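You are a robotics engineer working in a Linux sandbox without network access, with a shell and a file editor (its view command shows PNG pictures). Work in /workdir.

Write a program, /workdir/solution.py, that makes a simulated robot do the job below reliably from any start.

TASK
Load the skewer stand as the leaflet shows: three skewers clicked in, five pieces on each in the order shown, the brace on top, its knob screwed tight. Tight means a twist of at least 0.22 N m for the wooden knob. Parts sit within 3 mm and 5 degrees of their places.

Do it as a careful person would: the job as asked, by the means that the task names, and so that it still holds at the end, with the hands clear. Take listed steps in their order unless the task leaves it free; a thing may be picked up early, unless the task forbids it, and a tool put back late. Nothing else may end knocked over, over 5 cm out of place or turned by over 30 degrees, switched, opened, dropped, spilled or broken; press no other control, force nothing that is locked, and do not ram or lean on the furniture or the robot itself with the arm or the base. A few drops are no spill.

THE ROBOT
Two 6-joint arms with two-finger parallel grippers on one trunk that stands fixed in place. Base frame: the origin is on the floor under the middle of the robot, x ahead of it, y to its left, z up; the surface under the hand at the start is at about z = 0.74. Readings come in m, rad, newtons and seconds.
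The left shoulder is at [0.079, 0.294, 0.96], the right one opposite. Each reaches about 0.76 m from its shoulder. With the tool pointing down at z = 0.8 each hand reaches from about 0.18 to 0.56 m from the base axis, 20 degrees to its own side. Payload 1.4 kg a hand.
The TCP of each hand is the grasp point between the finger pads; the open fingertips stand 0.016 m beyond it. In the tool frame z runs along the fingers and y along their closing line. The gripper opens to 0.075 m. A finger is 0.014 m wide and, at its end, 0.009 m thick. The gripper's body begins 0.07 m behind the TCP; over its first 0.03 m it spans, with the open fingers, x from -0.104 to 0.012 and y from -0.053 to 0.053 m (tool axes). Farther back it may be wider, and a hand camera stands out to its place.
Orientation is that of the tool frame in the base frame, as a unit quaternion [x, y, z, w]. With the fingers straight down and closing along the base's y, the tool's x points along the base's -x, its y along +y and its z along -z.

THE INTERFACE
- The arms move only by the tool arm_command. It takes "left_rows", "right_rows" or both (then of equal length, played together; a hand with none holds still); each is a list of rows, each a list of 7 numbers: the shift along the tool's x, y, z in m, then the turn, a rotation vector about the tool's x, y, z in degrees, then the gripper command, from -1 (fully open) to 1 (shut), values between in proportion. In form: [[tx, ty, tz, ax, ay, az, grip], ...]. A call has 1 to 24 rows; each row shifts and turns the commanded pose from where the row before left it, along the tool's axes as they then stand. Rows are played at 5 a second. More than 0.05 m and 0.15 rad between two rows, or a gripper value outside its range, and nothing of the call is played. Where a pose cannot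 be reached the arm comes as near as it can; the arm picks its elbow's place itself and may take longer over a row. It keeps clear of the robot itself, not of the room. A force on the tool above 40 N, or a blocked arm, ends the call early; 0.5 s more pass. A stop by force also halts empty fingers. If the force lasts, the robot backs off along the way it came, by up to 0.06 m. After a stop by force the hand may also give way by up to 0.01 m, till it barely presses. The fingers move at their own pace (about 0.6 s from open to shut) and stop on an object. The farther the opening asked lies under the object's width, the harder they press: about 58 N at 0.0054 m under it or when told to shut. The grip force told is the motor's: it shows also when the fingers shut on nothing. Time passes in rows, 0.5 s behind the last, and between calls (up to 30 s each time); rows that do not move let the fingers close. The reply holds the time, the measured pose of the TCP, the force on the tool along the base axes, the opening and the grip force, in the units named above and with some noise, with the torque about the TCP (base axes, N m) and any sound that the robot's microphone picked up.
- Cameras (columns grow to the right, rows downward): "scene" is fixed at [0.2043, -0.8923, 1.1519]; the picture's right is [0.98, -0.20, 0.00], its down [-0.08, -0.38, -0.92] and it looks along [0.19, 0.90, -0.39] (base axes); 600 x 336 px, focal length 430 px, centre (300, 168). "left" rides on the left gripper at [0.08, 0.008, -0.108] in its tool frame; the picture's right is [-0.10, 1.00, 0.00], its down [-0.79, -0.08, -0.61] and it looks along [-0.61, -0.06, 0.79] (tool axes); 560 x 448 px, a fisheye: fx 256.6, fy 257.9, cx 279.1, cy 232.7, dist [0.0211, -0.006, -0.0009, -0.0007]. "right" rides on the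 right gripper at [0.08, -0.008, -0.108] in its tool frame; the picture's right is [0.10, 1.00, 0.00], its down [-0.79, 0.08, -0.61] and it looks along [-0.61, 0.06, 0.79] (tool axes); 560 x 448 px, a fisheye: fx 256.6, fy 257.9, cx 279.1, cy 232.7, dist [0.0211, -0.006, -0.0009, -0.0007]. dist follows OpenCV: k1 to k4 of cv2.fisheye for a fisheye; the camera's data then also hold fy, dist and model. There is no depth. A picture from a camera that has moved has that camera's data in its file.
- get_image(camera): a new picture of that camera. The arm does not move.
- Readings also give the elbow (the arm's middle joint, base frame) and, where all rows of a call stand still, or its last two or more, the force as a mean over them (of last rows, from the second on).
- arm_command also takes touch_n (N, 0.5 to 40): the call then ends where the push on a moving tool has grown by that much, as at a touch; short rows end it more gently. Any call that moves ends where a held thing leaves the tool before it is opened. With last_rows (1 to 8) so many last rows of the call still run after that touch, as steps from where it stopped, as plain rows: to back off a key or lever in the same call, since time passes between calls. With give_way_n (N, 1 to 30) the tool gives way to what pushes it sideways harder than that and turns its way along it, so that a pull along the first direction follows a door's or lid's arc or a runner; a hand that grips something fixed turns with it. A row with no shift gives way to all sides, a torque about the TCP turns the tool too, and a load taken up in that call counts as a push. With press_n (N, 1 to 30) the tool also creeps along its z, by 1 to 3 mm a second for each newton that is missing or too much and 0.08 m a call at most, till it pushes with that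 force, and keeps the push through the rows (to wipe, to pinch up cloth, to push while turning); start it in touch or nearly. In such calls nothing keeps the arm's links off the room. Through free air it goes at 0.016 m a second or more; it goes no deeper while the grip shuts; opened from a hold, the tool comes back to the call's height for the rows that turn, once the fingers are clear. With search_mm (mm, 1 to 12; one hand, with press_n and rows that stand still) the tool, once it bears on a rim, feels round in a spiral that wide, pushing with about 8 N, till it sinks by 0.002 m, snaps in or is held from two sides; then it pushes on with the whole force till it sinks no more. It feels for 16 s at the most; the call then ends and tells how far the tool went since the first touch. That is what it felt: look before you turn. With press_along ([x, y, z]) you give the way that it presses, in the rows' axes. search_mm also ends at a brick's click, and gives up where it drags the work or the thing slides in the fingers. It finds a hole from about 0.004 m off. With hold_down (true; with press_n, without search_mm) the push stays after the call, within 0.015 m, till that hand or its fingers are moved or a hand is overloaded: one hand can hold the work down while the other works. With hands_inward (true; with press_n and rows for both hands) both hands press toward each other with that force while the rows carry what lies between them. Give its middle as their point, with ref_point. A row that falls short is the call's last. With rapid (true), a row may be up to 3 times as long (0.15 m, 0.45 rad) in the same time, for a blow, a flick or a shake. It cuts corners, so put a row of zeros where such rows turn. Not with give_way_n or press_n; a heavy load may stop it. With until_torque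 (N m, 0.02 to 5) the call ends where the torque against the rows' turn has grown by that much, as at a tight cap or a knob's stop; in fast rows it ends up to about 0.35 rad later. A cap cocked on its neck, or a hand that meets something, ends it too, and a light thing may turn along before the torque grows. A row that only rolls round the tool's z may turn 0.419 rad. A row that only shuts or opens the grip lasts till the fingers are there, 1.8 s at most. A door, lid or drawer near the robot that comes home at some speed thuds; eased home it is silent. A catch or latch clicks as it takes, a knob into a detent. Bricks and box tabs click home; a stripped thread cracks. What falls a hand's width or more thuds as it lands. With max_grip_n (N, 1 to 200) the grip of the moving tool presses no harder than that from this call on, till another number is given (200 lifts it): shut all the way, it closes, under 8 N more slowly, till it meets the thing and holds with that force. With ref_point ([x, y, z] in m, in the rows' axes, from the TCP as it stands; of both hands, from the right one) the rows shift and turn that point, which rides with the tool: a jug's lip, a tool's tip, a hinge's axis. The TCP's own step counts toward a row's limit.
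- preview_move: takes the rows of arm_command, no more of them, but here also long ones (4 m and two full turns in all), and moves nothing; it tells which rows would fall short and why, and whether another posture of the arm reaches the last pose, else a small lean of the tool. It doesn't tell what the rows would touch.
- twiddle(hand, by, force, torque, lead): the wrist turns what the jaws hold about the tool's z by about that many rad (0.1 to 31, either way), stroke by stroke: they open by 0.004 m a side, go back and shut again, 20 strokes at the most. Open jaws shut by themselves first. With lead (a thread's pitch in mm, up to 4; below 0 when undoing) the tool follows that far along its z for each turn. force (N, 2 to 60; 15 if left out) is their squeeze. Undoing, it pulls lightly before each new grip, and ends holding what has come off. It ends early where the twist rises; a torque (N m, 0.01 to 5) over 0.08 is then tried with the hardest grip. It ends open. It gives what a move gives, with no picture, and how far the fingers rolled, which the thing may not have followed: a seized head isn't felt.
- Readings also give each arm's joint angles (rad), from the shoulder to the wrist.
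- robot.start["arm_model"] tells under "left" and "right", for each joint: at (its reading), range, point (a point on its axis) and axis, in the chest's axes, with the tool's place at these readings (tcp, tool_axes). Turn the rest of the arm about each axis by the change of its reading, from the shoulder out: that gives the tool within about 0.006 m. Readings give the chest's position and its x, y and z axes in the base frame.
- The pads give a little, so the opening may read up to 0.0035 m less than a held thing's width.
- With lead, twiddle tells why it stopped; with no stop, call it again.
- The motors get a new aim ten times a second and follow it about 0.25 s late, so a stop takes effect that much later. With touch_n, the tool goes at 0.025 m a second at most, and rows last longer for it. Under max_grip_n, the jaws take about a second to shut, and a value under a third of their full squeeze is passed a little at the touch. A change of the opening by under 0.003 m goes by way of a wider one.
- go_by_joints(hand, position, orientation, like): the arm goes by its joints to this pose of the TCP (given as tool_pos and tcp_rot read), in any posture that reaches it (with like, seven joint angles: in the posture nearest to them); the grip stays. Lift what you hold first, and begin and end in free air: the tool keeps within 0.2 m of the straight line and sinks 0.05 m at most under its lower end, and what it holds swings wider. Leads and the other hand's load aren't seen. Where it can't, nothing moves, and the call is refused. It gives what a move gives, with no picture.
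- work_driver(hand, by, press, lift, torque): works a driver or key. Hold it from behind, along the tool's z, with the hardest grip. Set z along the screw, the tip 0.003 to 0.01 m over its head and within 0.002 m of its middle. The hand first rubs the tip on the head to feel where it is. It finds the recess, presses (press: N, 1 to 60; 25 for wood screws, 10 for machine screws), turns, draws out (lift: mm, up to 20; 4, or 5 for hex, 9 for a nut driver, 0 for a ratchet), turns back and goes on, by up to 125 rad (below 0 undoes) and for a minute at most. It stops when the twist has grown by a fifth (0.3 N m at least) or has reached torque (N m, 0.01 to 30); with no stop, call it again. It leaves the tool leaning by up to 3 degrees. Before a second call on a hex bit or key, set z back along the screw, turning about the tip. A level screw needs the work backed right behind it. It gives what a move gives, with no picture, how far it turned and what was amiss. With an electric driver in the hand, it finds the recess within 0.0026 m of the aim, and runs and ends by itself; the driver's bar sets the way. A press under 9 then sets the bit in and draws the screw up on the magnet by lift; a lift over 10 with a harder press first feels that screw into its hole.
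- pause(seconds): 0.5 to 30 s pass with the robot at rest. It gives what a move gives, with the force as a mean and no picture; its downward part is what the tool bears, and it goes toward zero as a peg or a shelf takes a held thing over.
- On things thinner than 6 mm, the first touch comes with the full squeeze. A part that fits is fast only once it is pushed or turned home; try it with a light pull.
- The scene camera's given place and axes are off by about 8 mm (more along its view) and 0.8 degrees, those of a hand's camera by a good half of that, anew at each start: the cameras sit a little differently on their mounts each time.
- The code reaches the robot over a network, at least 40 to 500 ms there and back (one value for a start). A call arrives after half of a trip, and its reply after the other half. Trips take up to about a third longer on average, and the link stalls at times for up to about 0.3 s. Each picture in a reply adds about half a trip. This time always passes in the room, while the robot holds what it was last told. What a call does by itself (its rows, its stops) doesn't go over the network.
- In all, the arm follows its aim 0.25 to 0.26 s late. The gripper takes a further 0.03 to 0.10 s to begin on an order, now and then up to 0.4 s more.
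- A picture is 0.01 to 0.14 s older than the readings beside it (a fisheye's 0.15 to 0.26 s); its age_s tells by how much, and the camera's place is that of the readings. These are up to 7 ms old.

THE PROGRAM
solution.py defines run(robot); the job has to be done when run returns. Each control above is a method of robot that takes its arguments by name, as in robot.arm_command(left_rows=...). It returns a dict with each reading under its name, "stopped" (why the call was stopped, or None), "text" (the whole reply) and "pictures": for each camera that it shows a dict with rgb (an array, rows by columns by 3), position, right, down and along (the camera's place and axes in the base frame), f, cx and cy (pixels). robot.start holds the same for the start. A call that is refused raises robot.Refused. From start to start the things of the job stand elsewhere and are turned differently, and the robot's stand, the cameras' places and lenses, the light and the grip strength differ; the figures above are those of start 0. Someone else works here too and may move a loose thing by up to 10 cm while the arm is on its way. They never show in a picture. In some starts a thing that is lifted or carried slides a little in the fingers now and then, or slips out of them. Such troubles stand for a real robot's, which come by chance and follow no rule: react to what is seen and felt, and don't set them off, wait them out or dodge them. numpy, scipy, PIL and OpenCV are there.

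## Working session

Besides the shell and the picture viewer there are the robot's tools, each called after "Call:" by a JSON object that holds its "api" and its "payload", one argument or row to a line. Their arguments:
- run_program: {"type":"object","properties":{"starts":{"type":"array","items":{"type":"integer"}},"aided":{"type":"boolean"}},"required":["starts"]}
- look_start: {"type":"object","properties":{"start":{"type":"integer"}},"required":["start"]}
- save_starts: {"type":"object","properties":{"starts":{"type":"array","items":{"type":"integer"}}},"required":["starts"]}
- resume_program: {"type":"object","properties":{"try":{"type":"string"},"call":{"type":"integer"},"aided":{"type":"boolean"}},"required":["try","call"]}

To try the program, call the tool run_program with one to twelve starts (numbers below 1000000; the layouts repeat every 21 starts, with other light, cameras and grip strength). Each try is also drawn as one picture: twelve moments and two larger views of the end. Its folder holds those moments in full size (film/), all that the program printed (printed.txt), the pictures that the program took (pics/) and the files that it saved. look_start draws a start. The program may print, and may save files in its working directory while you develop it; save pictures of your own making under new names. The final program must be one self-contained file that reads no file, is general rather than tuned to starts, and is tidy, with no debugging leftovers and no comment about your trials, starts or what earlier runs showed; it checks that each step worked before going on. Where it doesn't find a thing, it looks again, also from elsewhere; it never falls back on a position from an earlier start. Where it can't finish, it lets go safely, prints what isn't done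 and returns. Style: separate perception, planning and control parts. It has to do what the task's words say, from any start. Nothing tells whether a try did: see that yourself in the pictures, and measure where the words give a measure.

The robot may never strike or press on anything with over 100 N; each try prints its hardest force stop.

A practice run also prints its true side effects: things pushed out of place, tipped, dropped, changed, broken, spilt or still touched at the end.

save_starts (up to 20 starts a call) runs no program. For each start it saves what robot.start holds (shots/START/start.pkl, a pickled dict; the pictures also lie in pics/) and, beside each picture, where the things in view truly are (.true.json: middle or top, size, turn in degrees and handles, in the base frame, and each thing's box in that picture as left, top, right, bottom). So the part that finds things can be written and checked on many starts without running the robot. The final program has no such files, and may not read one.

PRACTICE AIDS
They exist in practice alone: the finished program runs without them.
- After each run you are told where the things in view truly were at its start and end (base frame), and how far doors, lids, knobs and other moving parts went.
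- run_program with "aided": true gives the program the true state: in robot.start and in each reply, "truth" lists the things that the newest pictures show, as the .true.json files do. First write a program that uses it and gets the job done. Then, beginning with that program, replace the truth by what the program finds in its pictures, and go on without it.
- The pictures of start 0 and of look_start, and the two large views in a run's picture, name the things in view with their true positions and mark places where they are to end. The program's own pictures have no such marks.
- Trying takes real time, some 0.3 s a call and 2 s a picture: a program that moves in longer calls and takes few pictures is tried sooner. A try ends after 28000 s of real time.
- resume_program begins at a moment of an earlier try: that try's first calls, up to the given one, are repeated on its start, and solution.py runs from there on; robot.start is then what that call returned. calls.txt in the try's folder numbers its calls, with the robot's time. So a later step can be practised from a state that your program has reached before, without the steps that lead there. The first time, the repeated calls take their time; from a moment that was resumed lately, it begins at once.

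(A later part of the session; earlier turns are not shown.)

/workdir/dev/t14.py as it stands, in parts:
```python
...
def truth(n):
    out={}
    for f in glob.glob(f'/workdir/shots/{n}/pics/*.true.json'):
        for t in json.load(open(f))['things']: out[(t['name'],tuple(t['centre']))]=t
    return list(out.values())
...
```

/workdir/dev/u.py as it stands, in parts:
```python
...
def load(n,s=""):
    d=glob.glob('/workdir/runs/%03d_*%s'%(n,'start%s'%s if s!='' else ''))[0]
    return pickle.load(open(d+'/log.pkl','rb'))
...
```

```bash
cd /workdir/dev; cat m6_arm.py m7_job.py
```

```text
# ======================================================================================
# Control
# ======================================================================================

class Arm:
    """Drives one arm along joint paths, making up for the friction in its joints.

    The joints' commanded angles can't be read: aim is an estimate of them, and doubt its variance.
    """

    DEAD_BAND = np.array([5, 11, 11, 7, 7, 6]) * 1e-3
    WIDEST = 0.075

    def __init__(self, robot, side, readings):
        self.robot, self.side, self.readings = robot, side, readings
        self.kin = Kinematics(readings["arm_model"][side], np.array(readings["chest position"], float))
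        self.aim, self.doubt = self.q, np.full(6, 0.005 ** 2)
        self.opening = self.WIDEST

    def read(self, name):
        return np.array(self.readings[f"{self.side}_{name}"], float)

    @property
    def q(self):
        return self.read("joint angles")[self.kin.joints]

    @property
    def gap(self):
        return float(self.read("finger_gap"))

    def call(self, control, **arguments):
        reply = getattr(self.robot, control)(**arguments)
        self.readings.update(reply)
        return reply

    def send(self, steps, **options):
        """Plays steps (shift and turn in the tool's axes) with the present opening."""
        grip = float(np.clip(1 - 2 * self.opening / self.WIDEST, -1, 1))
        rows = [[*map(float, step[:3]), *map(float, step[3:] / DEG), grip] for step in np.atleast_2d(steps)]
        return self.call("arm_command", **{self.side + "_rows": rows}, **options)

    def jaws(self, opening, **options):
        self.opening = opening
        return self.send(np.zeros(6), **options)

    def paced(self, path, stride):
        """The path cut into rows of at most stride, with a gentle start and end."""
        dense = np.vstack([np.linspace(a, b, 8, endpoint=False) for a, b in zip(path, path[1:])] + [path[-1]])
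        tool = self.kin.forward(dense)
        swing = norm(turn_vector(np.swapaxes(tool.R[:-1], 1, 2) @ tool.R[1:]))
        cost = np.r_[0, np.cumsum(np.maximum(norm(np.diff(tool.p, axis=0)) / stride, swing / 0.12) + 1e-9)]
        count = int(np.ceil(cost[-1] + 1.2)) if cost[-1] > 0.3 else 1
        pace = np.ones(count)
        pace[0], pace[-1] = 0.5, 0.3
        at = np.cumsum(pace) / pace.sum() * cost[-1]
        return np.stack([np.interp(at, cost, joint) for joint in dense.T], 1)

    def follow(self, goals, touching=False, **options):
        """Takes the joint readings through goals, one a row; returns why it was stopped, or None.

        A joint moves only once its aim leads it by the dead band, so the aims run ahead of the goals.
        """
        for part in np.array_split(goals, -(-len(goals) // 23)):
            at, aims, run = self.q, [self.aim], np.zeros(6)
            lead, short = self.aim - at, abs(part[-1] - at) < 0.02
            for goal in part:
                step = (goal - at) * (abs(goal - at) > 1e-3)
                way = np.sign(step)
                at, run = at + step, step + run * (way * run >= 0)
                lead = np.sign(run) * np.maximum(0.9 * self.DEAD_BAND, np.sign(run) * lead * short)
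                aims.append(at + lead)
            aimed = self.kin.forward(np.array(aims + aims[-1:]))
            steps = aimed[:-1].inverse() @ aimed[1:]
            stopped = self.send(np.hstack([steps.p, turn_vector(steps.R)]), **options)["stopped"]
            if stopped:
                line = np.vstack([np.linspace(a, b, 20) for a, b in zip(aimed.p, aimed.p[1:])])
                here = self.kin.forward(self.q)
                self.lose_aim(Pose(line[norm(line - here.p).argmin()], here.R))
                return stopped
            self.aim = aims[-1]
            if not touching:
                self.correct_aim(lead, abs(run) > 0.03)
        return None

    def lose_aim(self, guess):
        """After a call that moved the aim by itself: guess is the likeliest aim, as a pose of the readings."""
        self.aim, self.doubt = self.kin.inverse(guess)[0], np.full(6, 0.01 ** 2)

    def correct_aim(self, lead, moved):
        """In free air, a joint that has moved trails its aim by the dead band, and none by much more."""
        surprise = (self.q + lead - self.aim) * moved
        self.doubt = np.maximum(self.doubt + 0.001 ** 2, surprise ** 2 - 0.007 ** 2)
        gain = self.doubt / (self.doubt + 0.004 ** 2) * moved
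        limit = 1.3 * self.DEAD_BAND + 0.006
        self.aim, self.doubt = np.clip(self.aim + gain * surprise, self.q - limit, self.q + limit), self.doubt * (1 - gain)


class Hand(Arm):
    """An arm with its camera and its load, moved in terms of true tool poses."""

    def __init__(self, robot, side, readings):
        super().__init__(robot, side, readings)
        tool = Pose(self.read("tool_pos"), Rotation.from_quat(self.read("tcp_rot")).as_matrix())
        self.mount = tool.inverse() @ camera_pose(readings["pictures"][side])
        self.load = None

    @property
    def tool(self):
        return self.kin.true_pose(self.q)

    def look(self):
        picture = self.robot.get_image(camera=self.side)["pictures"][self.side]
        return View(picture, self.kin, self.q, self.mount, self.gap)

    def spheres(self):
        if self.load is None:
            return hand_spheres(max(self.gap, self.opening))
        return np.vstack([hand_spheres(self.gap), carried_spheres(self.load.kind, self.load.pose)])

    def through(self, postures, stride=0.04):
        legs = zip([self.q, *postures], postures)
        return self.follow(np.vstack([self.paced(np.array(leg), stride) for leg in legs]))

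    def line(self, goal, stride=0.015, **options):
        """Moves the tool straight to goal."""
        fractions = np.linspace(0, 1, 2 + int(norm(goal.p - self.tool.p) / 0.01))[1:]
        path = np.vstack([self.q, self.kin.readings_for(self.tool.toward(goal, fractions))[0]])
        return self.follow(self.paced(path, stride), **options)

    def nudge(self, point, shift, twist=0.0):
        """Moves a point of the tool frame sideways by a little, with the wrist alone, which is the most exact."""
        tools = self.kin.true_pose(self.q + np.vstack([np.zeros(6), np.eye(6)[3:] * 1e-4]))
        moved = np.c_[tools.point(point)[:, :2], turn_vector(tools.R @ tools.R[0].T)[:, 2]]
        slope = (moved[1:] - moved[0]).T * 1e4
        return self.follow(np.array([self.q + np.r_[0, 0, 0, np.linalg.solve(slope, [*shift[:2], twist])]]))

    def dipped(self, point, depth):
        """The posture in which the shoulder alone has lowered a point of the tool frame by depth."""
        shoulder = np.eye(6)[1]
        drop = -np.diff(self.kin.true_pose(self.q + np.outer([0, 0.02], shoulder)).point(point)[:, 2])[0]
        return self.q + shoulder * 0.02 * depth / drop

    def dip(self, point, depth, **options):
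        """Lowers the tool with the shoulder alone, so that the other joints keep their aim."""
        return self.follow(np.linspace(self.q, self.dipped(point, depth), 4)[1:], **options)

    def spin(self, tool, centre, angle, sink=0.0, **options):
        """Takes the tool from the pose tool round the vertical through centre, sinking by sink on the way."""
        share = np.linspace(0, 1, 3 + int(abs(angle) / 0.15))
        poses = Pose(centre - np.outer(share * sink, UP), about(2, share * angle)) @ tool.shifted(-centre)
        return self.follow(self.paced(self.kin.readings_for(poses)[0], 0.02), **options)

    def circle(self, tool, radius):
        """Takes the tool once round the pose tool, in the level."""
        poses = tool.shifted(radius * heading(np.arange(10) * 40 * DEG))
        return self.follow(self.kin.readings_for(poses)[0], touching=True)
# ======================================================================================
# The job
# ======================================================================================

SURVEY = [("left", 0.28, 0.26, 1.0, -10, 0), ("right", 0.30, -0.40, 0.99, 0, 0), ("right", 0.44, -0.34, 0.98, 20, 12),
          ("right", 0.42, -0.12, 0.99, 45, 15), ("right", 0.30, -0.17, 1.0, 15, 0), ("right", 0.27, -0.27, 0.90, 35, 10),
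          ("right", 0.27, -0.42, 0.99, -15, 0), ("left", 0.46, 0.22, 0.98, -10, 15), ("left", 0.48, 0.20, 0.87, -30, 25),
          ("left", 0.31, 0.14, 0.87, -40, 12), ("left", 0.30, 0.10, 0.99, -40, 10), ("left", 0.40, 0.0, 0.99, -45, 22)]


PARKS = {"left": Pose([0.28, 0.36, 0.99], leaning(0.0, 0.0)), "right": Pose([0.27, -0.42, 0.99], leaning(-15 * DEG, 0.0))}


class Setback(Exception):
    """A step that didn't work and has to be begun anew."""


class Job:
    def __init__(self, robot):
        readings = dict(robot.start)
        self.robot = robot
        self.hands = {side: Hand(robot, side, readings) for side in ("left", "right")}
        self.kins = {side: hand.kin for side, hand in self.hands.items()}
        self.scene = None

    def survey(self):
        views = []
        for side, *place, azimuth, tilt in SURVEY:
            hand = self.hands[side]
            hand.through([hand.kin.inverse(Pose(place, leaning(azimuth * DEG, tilt * DEG)))[0]])
            views.append(hand.look())
        for hand in self.hands.values():
            own = [view for view in views if view.kin is hand.kin]
            hand.mount = fit_mount(own)
            for view in own:
                view.remount(hand.mount)
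        self.scene = scene = Scene(views, *calibrate(views))
        scene.loose += find_skewers(views, scene.boards["wood"]) + [find_brace(views)]
        scene.look_for(views, PIECES)
        scene.look_for(views, [KNOB])

    def travel(self, hand, goal):
        for other in self.hands.values():
            if other is not hand and norm(other.tool.p - PARKS[other.side].p) > 0.03:
                self.move(other, PARKS[other.side])
        self.move(hand, goal)

    def move(self, hand, goal):
        for margin in (0.028, 0.016, 0.008):
            way = route(hand.kin, hand.q, hand.kin.readings_for(goal)[0], Obstacles(self.scene), hand.spheres(), margin)
            if way is not None:
                break
        else:
            raise Setback("no free way")
        stopped = hand.through(way, 1.5 * margin)
        if stopped:
            raise Setback(stopped)

    def pick(self, transfer):
        hand, thing, kind = self.hands[transfer.side], transfer.thing, transfer.thing.kind
        hold = thing.pose.inverse() @ transfer.grasp
        hand.opening = kind.width + SLACK
        self.travel(hand, backed_off(transfer.grasp, HOVER))
        self.robot.tag = 'hover ' + kind.name
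        view = hand.look()
        fit = fit_pose([view], kind.parts, thing.pose, (0.005, 1.5 * MM, 0.5 * DEG, 5 * DEG), (8, 4, 2))
        print('hover', kind.name, hand.side, 'x', fit.x[:3] / MM, fit.x[3:] / DEG, 'agree %.2f' % fit.agreement)
        thing.pose = fit.pose
        grasp = thing.pose @ hold
        print(hand.line(grasp), 'err', (hand.tool.p - grasp.p) / MM)
        self.robot.tag = 'at ' + kind.name
        view = hand.look()
        r = hand.jaws(0, max_grip_n=200 if kind not in PIECES else 15)
        print('gap', hand.gap, hand.read('grip_force'), r['stopped'])
        hand.load = Thing(kind, hand.tool.inverse() @ thing.pose)
        hand.load.taken = hand.load.pose
        self.scene.loose.remove(thing)
        print(hand.line(hand.tool.shifted(LIFT * UP)), 'force', hand.read('contact_force'))
        self.robot.tag = 'lifted ' + kind.name
        view = hand.look()
        return hand

    def in_hand(self, hand, view):
        kind, held = hand.load.kind, hand.load.taken
        grip = Pose(ANCHOR)
        spread = [2 * MM, 3 * MM, (0.3 if kind is SKEWER else 1.5) * MM, 3 * DEG, 3 * DEG, 3 * DEG]
        fit = Fit([view], kind.parts, lambda x: view.tool @ grip.nudged(x) @ grip.inverse() @ held, spread, (8, 4, 2))
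        print('  in hand', fit.x[:3] / MM, fit.x[3:] / DEG, 'agree %.2f' % fit.agreement)
        hand.load.pose = view.tool.inverse() @ fit.pose

    def see_stand(self, view):
        fit = fit_pose([view], self.scene.stand_parts(), self.scene.stand, (4 * MM, 3 * MM, 0.5 * DEG, 1 * DEG), (6, 3, 2, 2))
        print('  stand', fit.x[:3] / MM, fit.x[3:] / DEG, 'agree %.2f' % fit.agreement)
        return fit.pose

    def align(self, hand, goal, point):
        """Brings the load over its goal; returns the tool pose in which to let go."""
        kind = hand.load.kind
        release, cost = placing(hand.kin, Obstacles(self.scene), kind, hand.load.pose.inverse()[None], goal)
        release = release[0]
        low = (release @ hand.load.pose).p[2] - goal.pose.p[2]
        hover = release.shifted((goal.rises[0] - low) * UP)
        self.travel(hand, hover)
        local = self.scene.stand.inverse() @ goal.pose
        for i in range(3):
            self.robot.tag = 'over ' + kind.name
            view = hand.look()
            self.in_hand(hand, view)
            target = self.see_stand(view) @ local
            miss = target.p - (hand.tool @ hand.load.pose).point(point)
            T = self.robot.log[-1][2].get('truth')
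            if T and kind in PIECES + [BRACE]:
                st = np.array([t['centre'] for t in T if 'stand' in t['name']][0])
                want = st + self.scene.stand.R @ local.p
                got = min((np.array(t['centre']) for t in T if kind.name in t['name']), key=lambda c: norm(c - hand.tool.p))
                print('  seen miss', miss / MM)
                if kind in PIECES: miss = want - got
            print('  miss', miss / MM, 'low', low, 'cost', cost, 'axis', (hand.tool @ hand.load.pose).axis)
            if norm(miss[:2]) < 1.0 * MM and (i or kind is not BRACE):
                break
            twist = wrap(bearing(target.R[:, 0]) - bearing((hand.tool @ hand.load.pose).R[:, 0]), goal.symmetry) if goal.symmetry else 0.0
            print('  twist', twist / DEG)
            hand.nudge(hand.load.pose.point(point), miss, twist)
        return hand.tool.shifted((target.p[2] - (hand.tool @ hand.load.pose).p[2] + low) * UP)
```

```bash
cd /workdir/dev; cat e6.py; echo -------; cat e7.py; echo ------; cat off.py sh.py t14.py; ls /workdir/runs
```

```text
def say(hand,r):
    print('   ', r if not isinstance(r,dict) else [l[:60] for l in r['text'].split('\n') if not l.startswith(('left_','right_','chest','left j','right j'))], 'z %.1f'%((hand.tool.p[2]-TABLE)/MM),'F',hand.read('contact_force'),'gap %.1f'%(hand.gap/MM),'call',hand.robot.n)
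def main(robot):
    job=Job(robot);robot.job=job
    job.survey();S=job.scene;print('survey done',robot.n,[(t.kind.name,t.pose.p.round(3).tolist()) for t in S.loose])
    for k in PIECES:
        for t in S.of_kind(k)[3:]: S.loose.remove(t)
    goals={i:socket_goal(S,i) for i in range(3)}
    while goals:
        tr=best_transfer({'right':job.kins['right']},S,S.of_kind(SKEWER),goals);print(tr.cost,tr.goal,tr.grasp.axis)
        hand=job.pick(tr)
        rel=job.align(hand,goals.pop(tr.goal),np.array([0,0,-0.015]))
        print('release z',(rel.p[2]-TABLE)/MM)
        robot.tag='down'
        r=hand.line(rel.shifted(-0.015*UP),touch_n=15);say(hand,hand.readings);hand.look()
        r=hand.jaws(0.02);say(hand,r);hand.load=None
        S.fitted.append(Thing(SKEWER,Pose(SOCKETS[tr.goal]+COLLAR_TOP*UP)))
        hand.line(backed_off(hand.tool,0.04));robot.tag='done skewer';hand.look()
    for kind in PIECES:
      goals={i:skewer_goal(S,i,kind) for i in range(3)}
      while goals and S.of_kind(kind):
        tr=best_transfer(job.kins,S,S.of_kind(kind),goals)
        if tr is None: break
        print(tr.cost,tr.goal,tr.grasp.axis)
        hand=job.pick(tr);g=goals.pop(tr.goal)
        rel=job.align(hand,g,np.array([0,0,-kind.height/2]));top=hand.tool
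        print('release z',(rel.p[2]-TABLE)/MM)
        robot.tag='down'
        r=hand.line(rel,touch_n=8);say(hand,hand.readings);hand.look()
        r=hand.jaws(kind.width+SLACK);say(hand,r);hand.load=None
        S.fitted.append(Thing(kind,S.stand.inverse()@g.pose))
        hand.line(top);robot.tag='done '+kind.name;hand.look()
    print('pieces done',robot.n)
-------
def say(hand,r=None):
    r=r or hand.readings
    print('   ', [l[:90] for l in r['text'].split('\n') if not l.startswith(('left_','right_','chest','left j','right j'))], 'az %.1f'%(bearing(hand.tool.R[:,1])/DEG),'p',((hand.tool.p-TABLE*UP)/MM).round(1),'F',hand.read('contact_force'),'M',hand.read('moment'),'gap %.1f'%(hand.gap/MM),'call',hand.robot.n)
def main(robot):
    job=resumed(robot,'016_start0',165);S=job.scene;L,hand=job.hands['left'],job.hands['right']
    c=np.array([0.3596,-0.1138,0.92]);z=0.945
    az0=bearing(hand.tool.R[:,1])-np.pi/2
    end=Pose([c[0],c[1],z],leaning(az0,0.0));start=Pose(end.p,leaning(az0+3.2,0.0))
    for i in range(12):
        hand.jaws(0.048);t=Pose(start.p,leaning(bearing(hand.tool.R[:,1])-np.pi/2,0.0))
        hand.spin(t,c,(az0+3.2-(bearing(hand.tool.R[:,1])-np.pi/2))%(2*np.pi))
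        hand.jaws(0,max_grip_n=200)
        st=hand.spin(start,c,-3.2,0.0006,touching=True,until_torque=0.3);say(hand);start=start.shifted(-0.0006*UP)
        if st: break
    robot.tag='tight';L.look();hand.look()
    for lim in (0.3,0.3,0.5,0.8):
        hand.jaws(0.048);say(hand);hand.jaws(0)
        t=hand.tool;share=np.arange(1,21)*-0.02
        poses=Pose(c,about(2,share))@t.shifted(-c)
        hand.follow(hand.kin.readings_for(poses)[0],touching=True,until_torque=lim);say(hand);L.look();v=hand.look()
        f=fit_pose([v],S.stand_parts(),S.stand,(4*MM,3*MM,0.5*DEG,5*DEG),(8,6,3,2));print(f.x[:3]/MM,f.x[3:]/DEG,f.agreement)
    hand.jaws(0.05);hand.line(hand.tool.shifted(0.03*UP))
------
# offline job from a log: job=offline(log, call)
from lib import *
exec(compile(open('/workdir/dev/rec.py').read(),'rec.py','exec'))
class Fake:
    def __init__(s,log): s.start=log[0][2]; s.tag=''
def offline(log,call):
    job=Job(Fake(log));readings=job.hands['left'].readings
    for n,k,r in log[1:call+1]:
        if 'clock' in r: readings.update(r)
    restore(job,log[call+1][1]['snap']);return job
def viewat(log,call):
    """job state just before picture call `call`, and its view"""
    job=offline(log,call-1);n,k,r=log[call];h=job.hands[k['camera']]
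    return job,h,View(r['pictures'][k['camera']],h.kin,h.q,h.mount,h.gap)
def tagged(log,word): return [i for i,(n,k,r) in enumerate(log) if n=='get_image' and k.get('tag','').startswith(word)]
np.set_printoptions(suppress=True,precision=3,linewidth=200)
# sh.py run start first last [cols] [scale] [crop x0 y0 x1 y1]: contact sheet of the program's pictures
import sys
from u import *
r,s,a,b=map(int,sys.argv[1:5]);cols=int(sys.argv[5]) if len(sys.argv)>5 else 3;sc=float(sys.argv[6]) if len(sys.argv)>6 else 1
c=list(map(int,sys.argv[7:11])) if len(sys.argv)>7 else [0,0,560,345]
P=pics(load(r,s));print(len(P));I=list(range(len(P)))[a:b]
sheet([P[i]['rgb'][c[1]:c[3],c[0]:c[2]] for i in I],'a',cols,['%d %s'%(i,P[i]['tag']) for i in I],sc)
from lib import *
import json,sys
log=load(7,0);K,M=setup(log)
def truth(n):
    out={}
    for f in glob.glob(f'/workdir/shots/{n}/pics/*.true.json'):
        for t in json.load(open(f))['things']: out[(t['name'],tuple(t['centre']))]=t
    return list(out.values())
def fake(n):
    T=truth(n);S=Scene.__new__(Scene);st=[t for t in T if 'stand' in t['name']][0]
    S.stand=on_table(st['centre']);S.leaflet=on_table(np.array(st['centre'][:2])+[0.21,0]);S.boards={'wood':on_table([0.33,-0.38])}
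    S.loose=[];S.fitted=[]
    for t in T:
        for k in PIECES:
            if k.name in t['name']:
                S.loose.append(Thing(k,Pose(t['centre'],about(2,t['yaw']*DEG))));S.loose[-1].tilt=t['tilt']
    return S
if __name__=='__main__':
  for n in range(21):
    t=time.time();S=fake(n);S.fitted=[Thing(SKEWER,Pose(s+COLLAR_TOP*UP)) for s in SOCKETS];row=[]
    for k in PIECES:
        goals={i:skewer_goal(S,i,k) for i in range(3)}
        while S.of_kind(k):
            O=best_transfer(K,S,S.of_kind(k),goals);O=[o for o in O if np.isfinite(o.cost)]
            if not O:
                row.append('%s:NONE%s'%(k.name[:4],[(th.pose.p[:2].round(2).tolist()) for th in S.of_kind(k)]));S.loose=[th for th in S.loose if th.kind is not k];break
            o=min(O,key=lambda o:o.cost);S.loose.remove(o.thing);del goals[o.goal]
            row.append('%s%d/%d/%.1f'%(o.side[0],o.goal,np.arccos(-o.grasp.axis[2])/DEG+.5,o.cost))
        for i in range(3): S.fitted.append(Thing(k,Pose(SOCKETS[i]+(S.stack_top(i)+k.height/2)*UP)))
    print(n,S.stand.p[:2],' '.join(row),'%.0fs'%(time.time()-t),flush=True)
002_start20
004_start0
005_start0
006_start0
006_start6
007_start0
007_start2
007_start7
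008_start11
008_start14
009_start0
010_start0
011_start0
012_start0
012_start7
013_start0
014_start0
015_start0
016_start0
017_start0
```

View /workdir/start0/pics/000_scene.png

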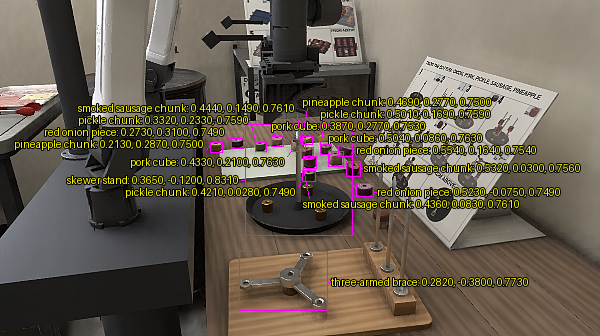

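```bash
cd /workdir; ls runs/012_start0 runs/012_start7 runs/017_start0; cat runs/012_start7/printed.txt | tail -60; cat dev/lib.py dev/u.py; python - <<'E'
import json
for t in json.load(open('/workdir/shots/11/pics/000_scene.true.json'))['things']: print(t)
E
```

```text
runs/012_start0:
calls.txt
film
film.png
log.pkl
pics
printed.txt
solution.py

runs/012_start7:
calls.txt
film
film.png
log.pkl
pics
printed.txt
solution.py

runs/017_start0:
calls.txt
film
film.png
log.pkl
pics
printed.txt
solution.py
hover skewer right x [-1.04 -1.49  0.63] [-0.02 -0.11 -0.3 ] agree 0.74
None err [-0.38  0.66  2.92]
gap 0.0045 53.1 None
None force [-0.2  0.1 -0.5]
  in hand [ 0.22 -0.41 -0.01] [-0.7  -0.25  0.3 ] agree 0.47
  stand [1.1 2.3 0.3] [-0.06  0.29 -0.13] agree 0.76
  miss [  6.72   0.08 -18.91] low 0.0 cost [0.] axis [ 0.01 -0.02  1.  ]
  in hand [-0.19 -0.24 -0.02] [-0.3   0.14  0.12] agree 0.49
  stand [ 0.83  1.95 -0.04] [-0.1   0.27 -0.33] agree 0.76
  miss [  4.15   2.55 -19.62] low 0.0 cost [0.] axis [ 0.01 -0.    1.  ]
  in hand [ 0.23 -0.48 -0.01] [-0.64 -0.12  0.3 ] agree 0.43
  stand [1.19 1.36 0.15] [-0.18  0.34 -0.38] agree 0.78
  miss [ -1.48   0.87 -20.21] low 0.0 cost [0.] axis [-0.01 -0.01  1.  ]
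release z 141.8665532948802
    ['clock: 121.2', 'heard: snap'] z 140.7 F [-1.9 -0.7 12.1] gap 4.5 call 77
    ['clock: 122.6'] z 130.8 F [-0.5  0.3  0.5] gap 19.8 call 79
1.3338498897966993 0 [ 0.65  0.07 -0.76]
hover onion left x [1.47 3.59 0.24] [-0.08  0.41 -1.02] agree 0.81
None err [13.5  -7.3  15.25]
gap 0.0 10.2 None
None force [-0.8 -1.2 -1.3]
  in hand [0. 0. 0.] [0. 0. 0.] agree 0.00
  stand [-0.36 -3.81  2.31] [-0.07  0.14  0.01] agree 0.66
  seen miss [   3.45   -0.39 -146.34]
  miss [ 110.01 -179.81  121.  ] low 0.05600000000000005 cost [0.88] axis [-0.01  0.    1.  ]
Traceback (most recent call last):
  File "solution.py", line 1393, in run
    try: main(robot)
         ~~~~^^^^^^^
  File "solution.py", line 1420, in main
    rel=job.align(hand,g,np.array([0,0,-kind.height/2]));top=hand.tool
  File "solution.py", line 1334, in align
    hand.nudge(hand.load.pose.point(point), miss)
    ~~~~~~~~~~^^^^^^^^^^^^^^^^^^^^^^^^^^^^^^^^^^^
  File "solution.py", line 1208, in nudge
    return self.follow(np.array([self.q + np.r_[0, 0, 0, np.linalg.solve(slope, [*shift[:2], twist])]]))
           ~~~~~~~~~~~^^^^^^^^^^^^^^^^^^^^^^^^^^^^^^^^^^^^^^^^^^^^^^^^^^^^^^^^^^^^^^^^^^^^^^^^^^^^^^^^^^
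  File "solution.py", line 1387, in _logged
    a=(self.q,self.lead.copy(),self.doubt.copy());r=_follow(self,goals,**o)
                                                    ~~~~~~~^^^^^^^^^^^^^^^^
  File "solution.py", line 1156, in follow
    stopped = self.send(np.hstack([steps.p, turn_vector(steps.R)]), **options)["stopped"]
              ~~~~~~~~~^^^^^^^^^^^^^^^^^^^^^^^^^^^^^^^^^^^^^^^^^^^^^^^^^^^^^^^
  File "solution.py", line 1121, in send
    return self.call("arm_command", **{self.side + "_rows": rows}, **options)
           ~~~~~~~~~^^^^^^^^^^^^^^^^^^^^^^^^^^^^^^^^^^^^^^^^^^^^^^^^^^^^^^^^^
  File "solution.py", line 1113, in call
    reply = getattr(self.robot, control)(**arguments)
  File "solution.py", line 1372, in g
    r=f(**k); s.log.append((n,dict(k,tag=s.tag,snap=snap),r)); return r
Refused: row 1 steps farther than a row can; nothing moved
import glob as _g
for _f in sorted(_g.glob('/workdir/dev/m[0-9]*.py')): exec(compile(open(_f).read(),_f,'exec'))
from u import *
import time
np.set_printoptions(suppress=True,precision=3,linewidth=200)
def setup(log):
    st=log[0][2];K={s:Kinematics(st['arm_model'][s],np.array(st['chest position'])) for s in ('left','right')};M={}
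    for s in K:
        M[s]=Pose(st[s+'_tool_pos'],Rotation.from_quat(st[s+'_tcp_rot']).as_matrix()).inverse()@camera_pose(st['pictures'][s])
    return K,M
def mkview(p,K,M):
    s=p['side'];q=np.array(p['state'][s+'_joint angles'])[K[s].joints]
    v=View(p,K[s],q,M[s],p['state'][s+'_finger_gap']);v.side=s;v.tag=p.get('tag');v.truth=p.get('truth');return v
def draw(view, items, crop=None, k=2):
    im = cv2.resize(view.image.astype(np.uint8), None, fx=k, fy=k, interpolation=cv2.INTER_CUBIC)
    for uv, col in items:
        for u in np.atleast_2d(uv):
            if np.all(np.abs(u)<5000): cv2.circle(im, (int((u[0] + .5) * k), int((u[1] + .5) * k)), 1 if k>1 else 0, col, -1)
    if crop is not None:
        x, y, r = [int(c * k) for c in crop]; im = cv2.getRectSubPix(im, (2 * r, 2 * r), (x, y))
    else: im=im[:350*k]
    return im
def overlay(v,pose,parts,reach=2):
    P,e,n,ok=trace(v,pose,parts,reach)
    return [(v.project(pose.points(P)),(0,255,255)),(e[ok],(255,0,0))]
def calibrated(log,n=99):
    K,M=setup(log);P=pics(log)
    for sd in K:
        V=[mkview(p,K,M) for p in P[:n] if p['side']==sd and p['state'][sd+'_finger_gap']>0.07]
        if V: M[sd]=fit_mount(V[:6])
    V=[mkview(p,K,M) for p in P[:n]]
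    res=calibrate(V)
    return K,M,res,V+[mkview(p,K,M) for p in P[n:]]
import pickle,glob,cv2,numpy as np
def load(n,s=""):
    d=glob.glob('/workdir/runs/%03d_*%s'%(n,'start%s'%s if s!='' else ''))[0]
    return pickle.load(open(d+'/log.pkl','rb'))
def pics(log):
    out=[];st=dict(log[0][2])
    for n,k,r in log[1:]:
        if n=='get_image':
            p=dict(r['pictures'][k['camera']]);p['tag']=k.get('tag');p['side']=k['camera'];p['state']=dict(st);p['truth']=r.get('truth');out.append(p)
        elif 'clock' in r: st.update(r)
    return out
def sheet(ims,name,cols=3,labels=None,scale=1):
    ims=[np.ascontiguousarray(i[...,::-1]) for i in ims]
    if scale!=1: ims=[cv2.resize(i,None,fx=scale,fy=scale,interpolation=cv2.INTER_CUBIC if scale>1 else cv2.INTER_AREA) for i in ims]
    H=max(i.shape[0] for i in ims);W=max(i.shape[1] for i in ims)
    ims=[cv2.copyMakeBorder(i,0,H-i.shape[0],0,W-i.shape[1],0) for i in ims]
    if labels:
        for i,l in zip(ims,labels): cv2.putText(i,str(l),(3,16),0,0.55,(0,255,255),1,cv2.LINE_AA)
    while len(ims)%cols: ims.append(ims[0]*0)
    cv2.imwrite(f'/workdir/v/{name}.png',np.vstack([np.hstack(ims[i:i+cols]) for i in range(0,len(ims),cols)]))
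{'name': 'skewer stand', 'centre': [0.415, -0.12, 0.831], 'size': [0.216, 0.211, 0.182], 'yaw': -90.0, 'tilt': 0, 'foot_top_z': [0.74, 0.922], 'box': [298, 122, 375, 193]}
{'name': 'three-armed brace', 'centre': [0.355, -0.412, 0.773], 'size': [0.131, 0.116, 0.014], 'yaw': -86.0, 'tilt': 0, 'foot_top_z': [0.766, 0.78], 'box': [397, 106, 442, 122]}
{'name': 'red onion piece', 'centre': [0.327, 0.206, 0.759], 'size': [0.035, 0.035, 0.018], 'yaw': -94.0, 'tilt': 0, 'foot_top_z': [0.75, 0.768], 'box': [260, 250, 274, 265]}
{'name': 'red onion piece', 'centre': [0.34, 0.297, 0.749], 'size': [0.035, 0.035, 0.018], 'yaw': 28.0, 'tilt': 0, 'foot_top_z': [0.74, 0.758], 'box': [229, 270, 244, 285]}
{'name': 'red onion piece', 'centre': [0.487, 0.071, 0.759], 'size': [0.035, 0.035, 0.018], 'yaw': -157.0, 'tilt': 0, 'foot_top_z': [0.75, 0.768], 'box': [261, 173, 275, 187]}
{'name': 'pork cube', 'centre': [0.555, 0.311, 0.753], 'size': [0.03, 0.03, 0.027], 'yaw': -125.0, 'tilt': 0, 'foot_top_z': [0.74, 0.767], 'box': [176, 211, 190, 225]}
{'name': 'pork cube', 'centre': [0.51, 0.215, 0.763], 'size': [0.03, 0.03, 0.027], 'yaw': -104.0, 'tilt': 0, 'foot_top_z': [0.75, 0.777], 'box': [214, 199, 228, 215]}
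{'name': 'pork cube', 'centre': [0.557, -0.106, 0.753], 'size': [0.03, 0.03, 0.027], 'yaw': 75.0, 'tilt': 0, 'foot_top_z': [0.74, 0.767], 'box': [293, 118, 306, 133]}
{'name': 'pickle chunk', 'centre': [0.243, 0.277, 0.749], 'size': [0.029, 0.029, 0.019], 'yaw': -87.0, 'tilt': 0, 'foot_top_z': [0.74, 0.759], 'box': [260, 296, 273, 309]}
{'name': 'pickle chunk', 'centre': [0.426, 0.294, 0.749], 'size': [0.029, 0.029, 0.019], 'yaw': -68.0, 'tilt': 0, 'foot_top_z': [0.74, 0.759], 'box': [211, 245, 223, 257]}
{'name': 'pickle chunk', 'centre': [0.558, 0.023, 0.755], 'size': [0.029, 0.029, 0.019], 'yaw': 1.0, 'tilt': 90, 'foot_top_z': [0.738, 0.771], 'box': [260, 146, 271, 158]}
{'name': 'smoked sausage chunk', 'centre': [0.569, 0.155, 0.761], 'size': [0.031, 0.031, 0.023], 'yaw': -128.0, 'tilt': 0, 'foot_top_z': [0.75, 0.773], 'box': [219, 171, 232, 184]}
{'name': 'smoked sausage chunk', 'centre': [0.435, 0.155, 0.761], 'size': [0.031, 0.031, 0.023], 'yaw': -111.0, 'tilt': 0, 'foot_top_z': [0.75, 0.773], 'box': [249, 207, 262, 220]}
{'name': 'smoked sausage chunk', 'centre': [0.642, 0.197, 0.751], 'size': [0.031, 0.031, 0.023], 'yaw': -21.0, 'tilt': 0, 'foot_top_z': [0.74, 0.763], 'box': [192, 163, 205, 176]}
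{'name': 'pineapple chunk', 'centre': [0.245, 0.115, 0.75], 'size': [0.03, 0.03, 0.02], 'yaw': 74.0, 'tilt': 0, 'foot_top_z': [0.74, 0.76], 'box': [307, 251, 322, 266]}
{'name': 'pineapple chunk', 'centre': [0.304, 0.085, 0.76], 'size': [0.03, 0.03, 0.02], 'yaw': -101.0, 'tilt': 0, 'foot_top_z': [0.75, 0.77], 'box': [301, 225, 315, 241]}
```

```bash
cd /workdir/dev; python sh.py 12 0 0 12 3 0.9
```

```text
161
```

View /workdir/v/a.png

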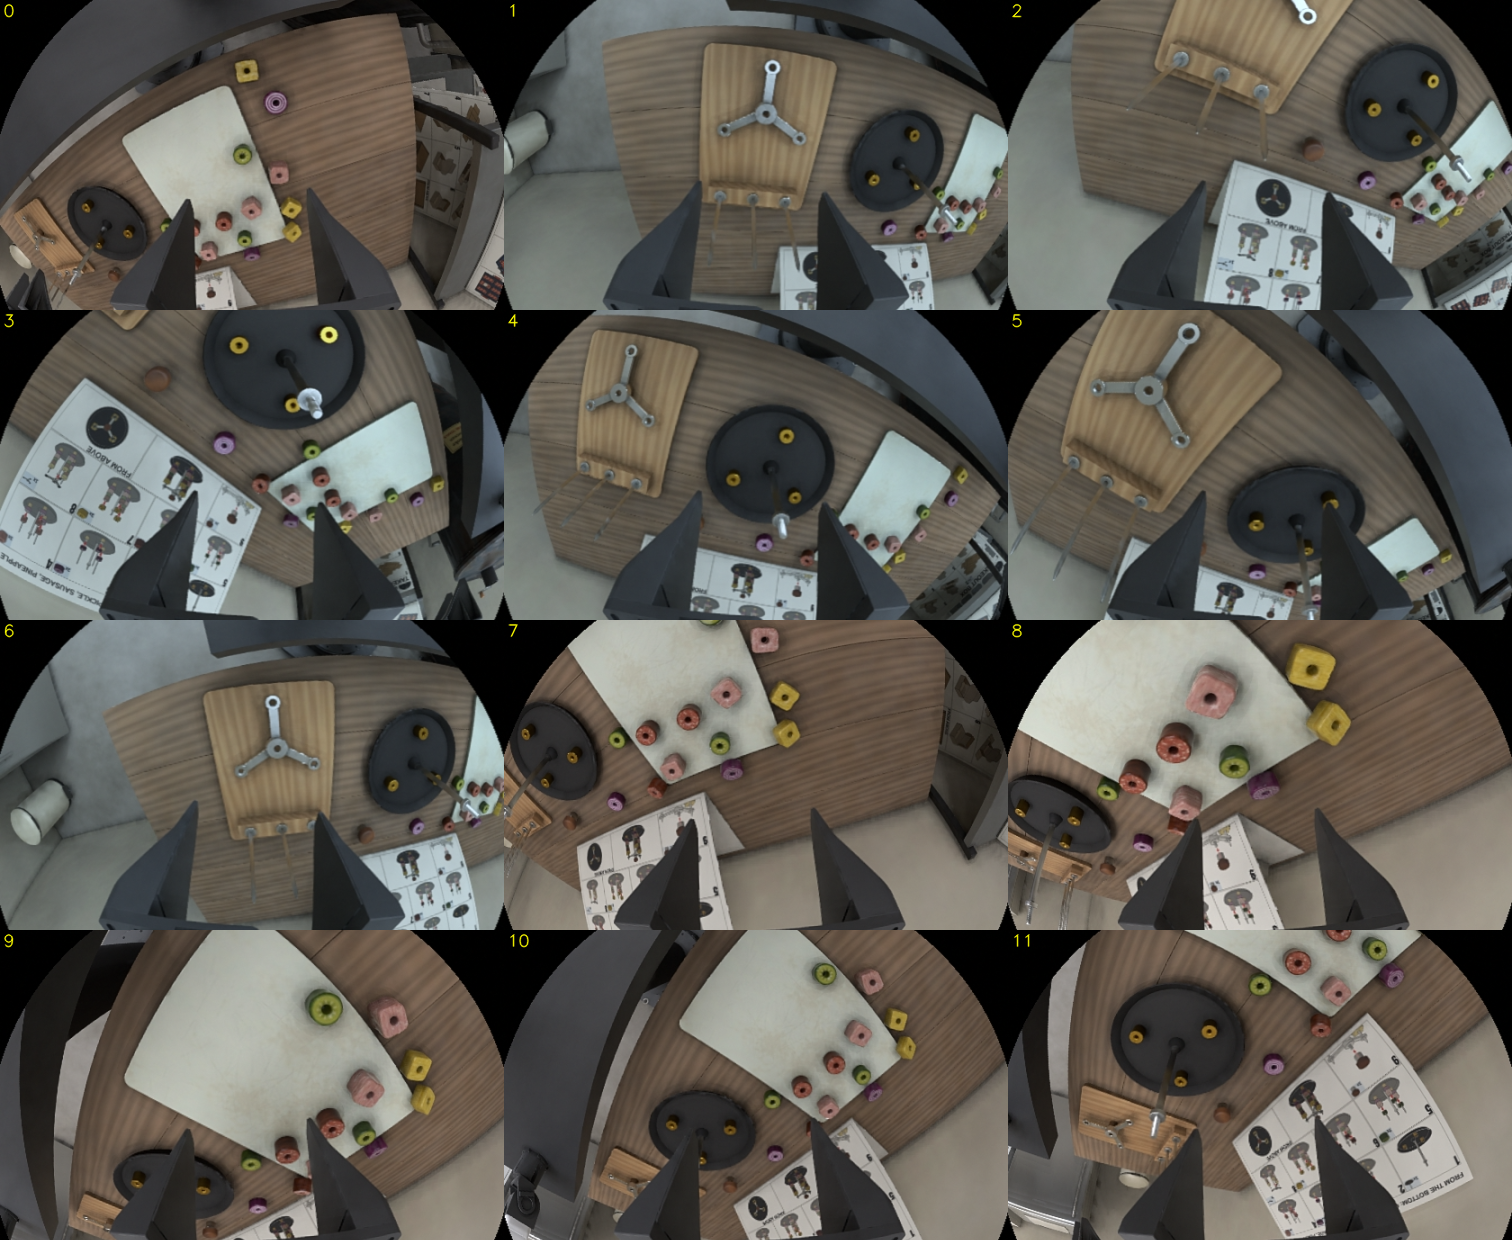

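```bash
cd /workdir/dev; cp m4_things.py m5_plan.py m6_arm.py m7_job.py old/; python - <<'E'
from t14 import *
for n in range(21):
    T=truth(n)
    print(n,[(t['name'].split()[-2][:5] if 'brace' not in t['name'] else 'brace',t['centre'],t['tilt']) for t in T if t['tilt']>1 or ('brace' in t['name'] and t['centre'][2]<0.77)])
k=K['right'];print(k.base,k.links,k.flange.p,k.low,k.high)
E
cat t19.py | head -40; sed -n 1,12p /workdir/runs/012_start0/calls.txt | cut -c1-200
```

```text
0 [('onion', [0.554, 0.164, 0.754], 20), ('sausa', [0.532, 0.03, 0.756], 21)]
1 []
2 [('pork', [0.496, 0.32, 0.759], 22), ('pickl', [0.627, 0.084, 0.755], 28)]
3 [('pickl', [0.555, 0.218, 0.754], 22), ('pickl', [0.41, 0.034, 0.755], 26)]
4 []
5 [('sausa', [0.231, 0.272, 0.756], 20), ('sausa', [0.527, 0.031, 0.757], 22)]
6 []
7 [('brace', [0.418, -0.525, 0.751], 7), ('pickl', [0.516, 0.03, 0.754], 22)]
8 [('brace', [0.391, -0.486, 0.757], 0), ('pickl', [0.451, 0.269, 0.754], 23), ('sausa', [0.6, 0.134, 0.758], 29)]
9 [('pickl', [0.311, 0.282, 0.756], 32)]
10 [('brace', [0.357, -0.509, 0.753], 6), ('onion', [0.546, 0.272, 0.754], 18), ('pinea', [0.409, 0.271, 0.755], 19)]
11 [('pickl', [0.558, 0.023, 0.755], 90)]
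12 []
13 [('brace', [0.307, -0.516, 0.753], 6), ('pickl', [0.338, 0.269, 0.754], 23)]
14 []
15 [('brace', [0.362, -0.565, 0.75], 6), ('pork', [0.412, 0.281, 0.755], 90), ('sausa', [0.512, 0.028, 0.756], 20)]
16 [('onion', [0.474, 0.036, 0.757], 32), ('pork', [0.367, 0.267, 0.759], 21)]
17 [('sausa', [0.578, 0.079, 0.756], 21)]
18 [('brace', [0.533, -0.494, 0.75], 5), ('sausa', [0.499, 0.32, 0.756], 21)]
19 [('pork', [0.654, 0.203, 0.759], 21), ('pickl', [0.368, 0.319, 0.755], 23)]
20 [('onion', [0.209, 0.224, 0.755], 23), ('pork', [0.398, 0.031, 0.759], 20), ('sausa', [0.472, 0.018, 0.756], 90)]
[ 0.06  -0.3    0.919] [[ 0.02   0.     0.041]
 [ 0.     0.     0.264]
 [ 0.245 -0.     0.06 ]
 [ 0.    -0.    -0.074]] [-0.044 -0.    -0.166] [-2.583 -1.536  0.035 -1.536  0.035 -2.059] [3.019 2.059 3.054 1.536 3.107 2.059]
# in-hand pieces against the truth
from dims import *
import sys;HR=float(sys.argv[1]);log=load(12,0);res=[]
def plain(parts): return [p._replace(material=None) for p in parts]
def two(views,kind,place,spread,useplain=True):
    f=Fit(views,(kind.parts+[Part(None,lathe((HR,kind.height/2/MM)))]*(HR>0)),place,spread,(8,4,2))
    if not useplain: return f
    spread=np.array(spread);y=f.x/spread
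    for reach in (2,2):
        M=[trace(v,place(y*spread),plain((kind.parts+[Part(None,lathe((HR,kind.height/2/MM)))]*(HR>0))),reach) for v in views];found=np.concatenate([m[3] for m in M])
        def misses(y):
            pose=place(y*spread);return np.concatenate([np.sum((v.project(pose.points(P))-e)*n,1) for v,(P,e,n,_) in zip(views,M)])[found]
        y,info=descend(misses,y,reach,found.sum())
    f.pose=place(y*spread);return f
ats=tagged(log,'at ');hov=tagged(log,'hover');lifts=tagged(log,'lifted');last=None
for c in tagged(log,'over'):
    job,h,v=viewat(log,c);S=job.scene;kind=h.load.kind
    if kind not in PIECES: continue
    T=log[c][2]['truth'];got=min((t for t in T if kind.name in t['name']),key=lambda t:norm(np.array(t['centre'])-h.tool.p))
    if norm(np.array(got['centre'])-h.tool.p)>0.04: continue
    st=np.array([t['centre'] for t in T if 'stand' in t['name']][0])*[1,1,0]+[0,0,TABLE]
    f=fit_pose([v.without([(v.tool@h.load.taken).points(kind.body*1.1)])],S.stand_parts(),S.stand,(4*MM,3*MM,0.5*DEG,1*DEG),(6,3,2,2))
    true=f.pose.point(np.array(got['centre'])-st);ray=unit(v.tool.R.T@(true-v.pose.p))
    ca=max(a for a in ats if a<c);ch=max(a for a in hov if a<c)
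    if ca==last: continue
    last=ca
    jh,hh,vh=viewat(log,ch);ja,ha,va=viewat(log,ca);t=min(jh.scene.of_kind(kind),key=lambda t:norm(t.pose.p-ha.tool.p))
    row=[]
    def err(held): e=held.p-v.tool.inverse().point(true);return [e@ray/MM,e@np.cross(ray,[0,1,0])/MM]
    fh=track(vh,(kind.parts+[Part(None,lathe((HR,kind.height/2/MM)))]*(HR>0)),t.pose,Pose(t.pose.p),[5*MM,5*MM,2*MM,4*DEG,4*DEG,5*DEG])
    fa=track(va,(kind.parts+[Part(None,lathe((HR,kind.height/2/MM)))]*(HR>0)),fh.pose,Pose(fh.pose.p),[2*MM,2*MM,2*MM,2*DEG,2*DEG,3*DEG])
    held=va.tool.inverse()@fa.pose;held.p[1]=0
    row+=err(va.tool.inverse()@fh.pose)[:1]+err(held)[:1]
    for sp in (1,2,5):
        g=track(v,(kind.parts+[Part(None,lathe((HR,kind.height/2/MM)))]*(HR>0)),v.tool@held,v.tool@Pose(ANCHOR),[sp*MM,1.5*MM,sp*MM,3*DEG,2*DEG,3*DEG]);row+=err(v.tool.inverse()@g.pose)[:1]
    row+=[fh.agreement,fa.agreement,g.agreement,angle_between(fa.pose.axis,UP)/DEG,got['tilt'],angle_between(g.pose.axis,UP)/DEG]
    row+=err(v.tool.inverse()@g.pose)[1:]+[(v.tool.inverse()@g.pose).p[1]/MM]
    print(c,kind.name[:6].ljust(6),h.side[0],'tilt %2d'%(np.arccos(-h.tool.axis[2])/DEG),np.round(row,1));res.append(row)
print(np.mean(res,0).round(1),np.std(res,0).round(1))
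1 1.8 s arm_command
2 2.1 s get_image
3 5.0 s arm_command
4 5.4 s get_image
5 7.9 s arm_command
6 8.2 s get_image
7 10.9 s arm_command
8 11.3 s get_image
9 14.0 s arm_command
10 14.3 s get_image
11 16.6 s arm_command
12 16.9 s get_image
```

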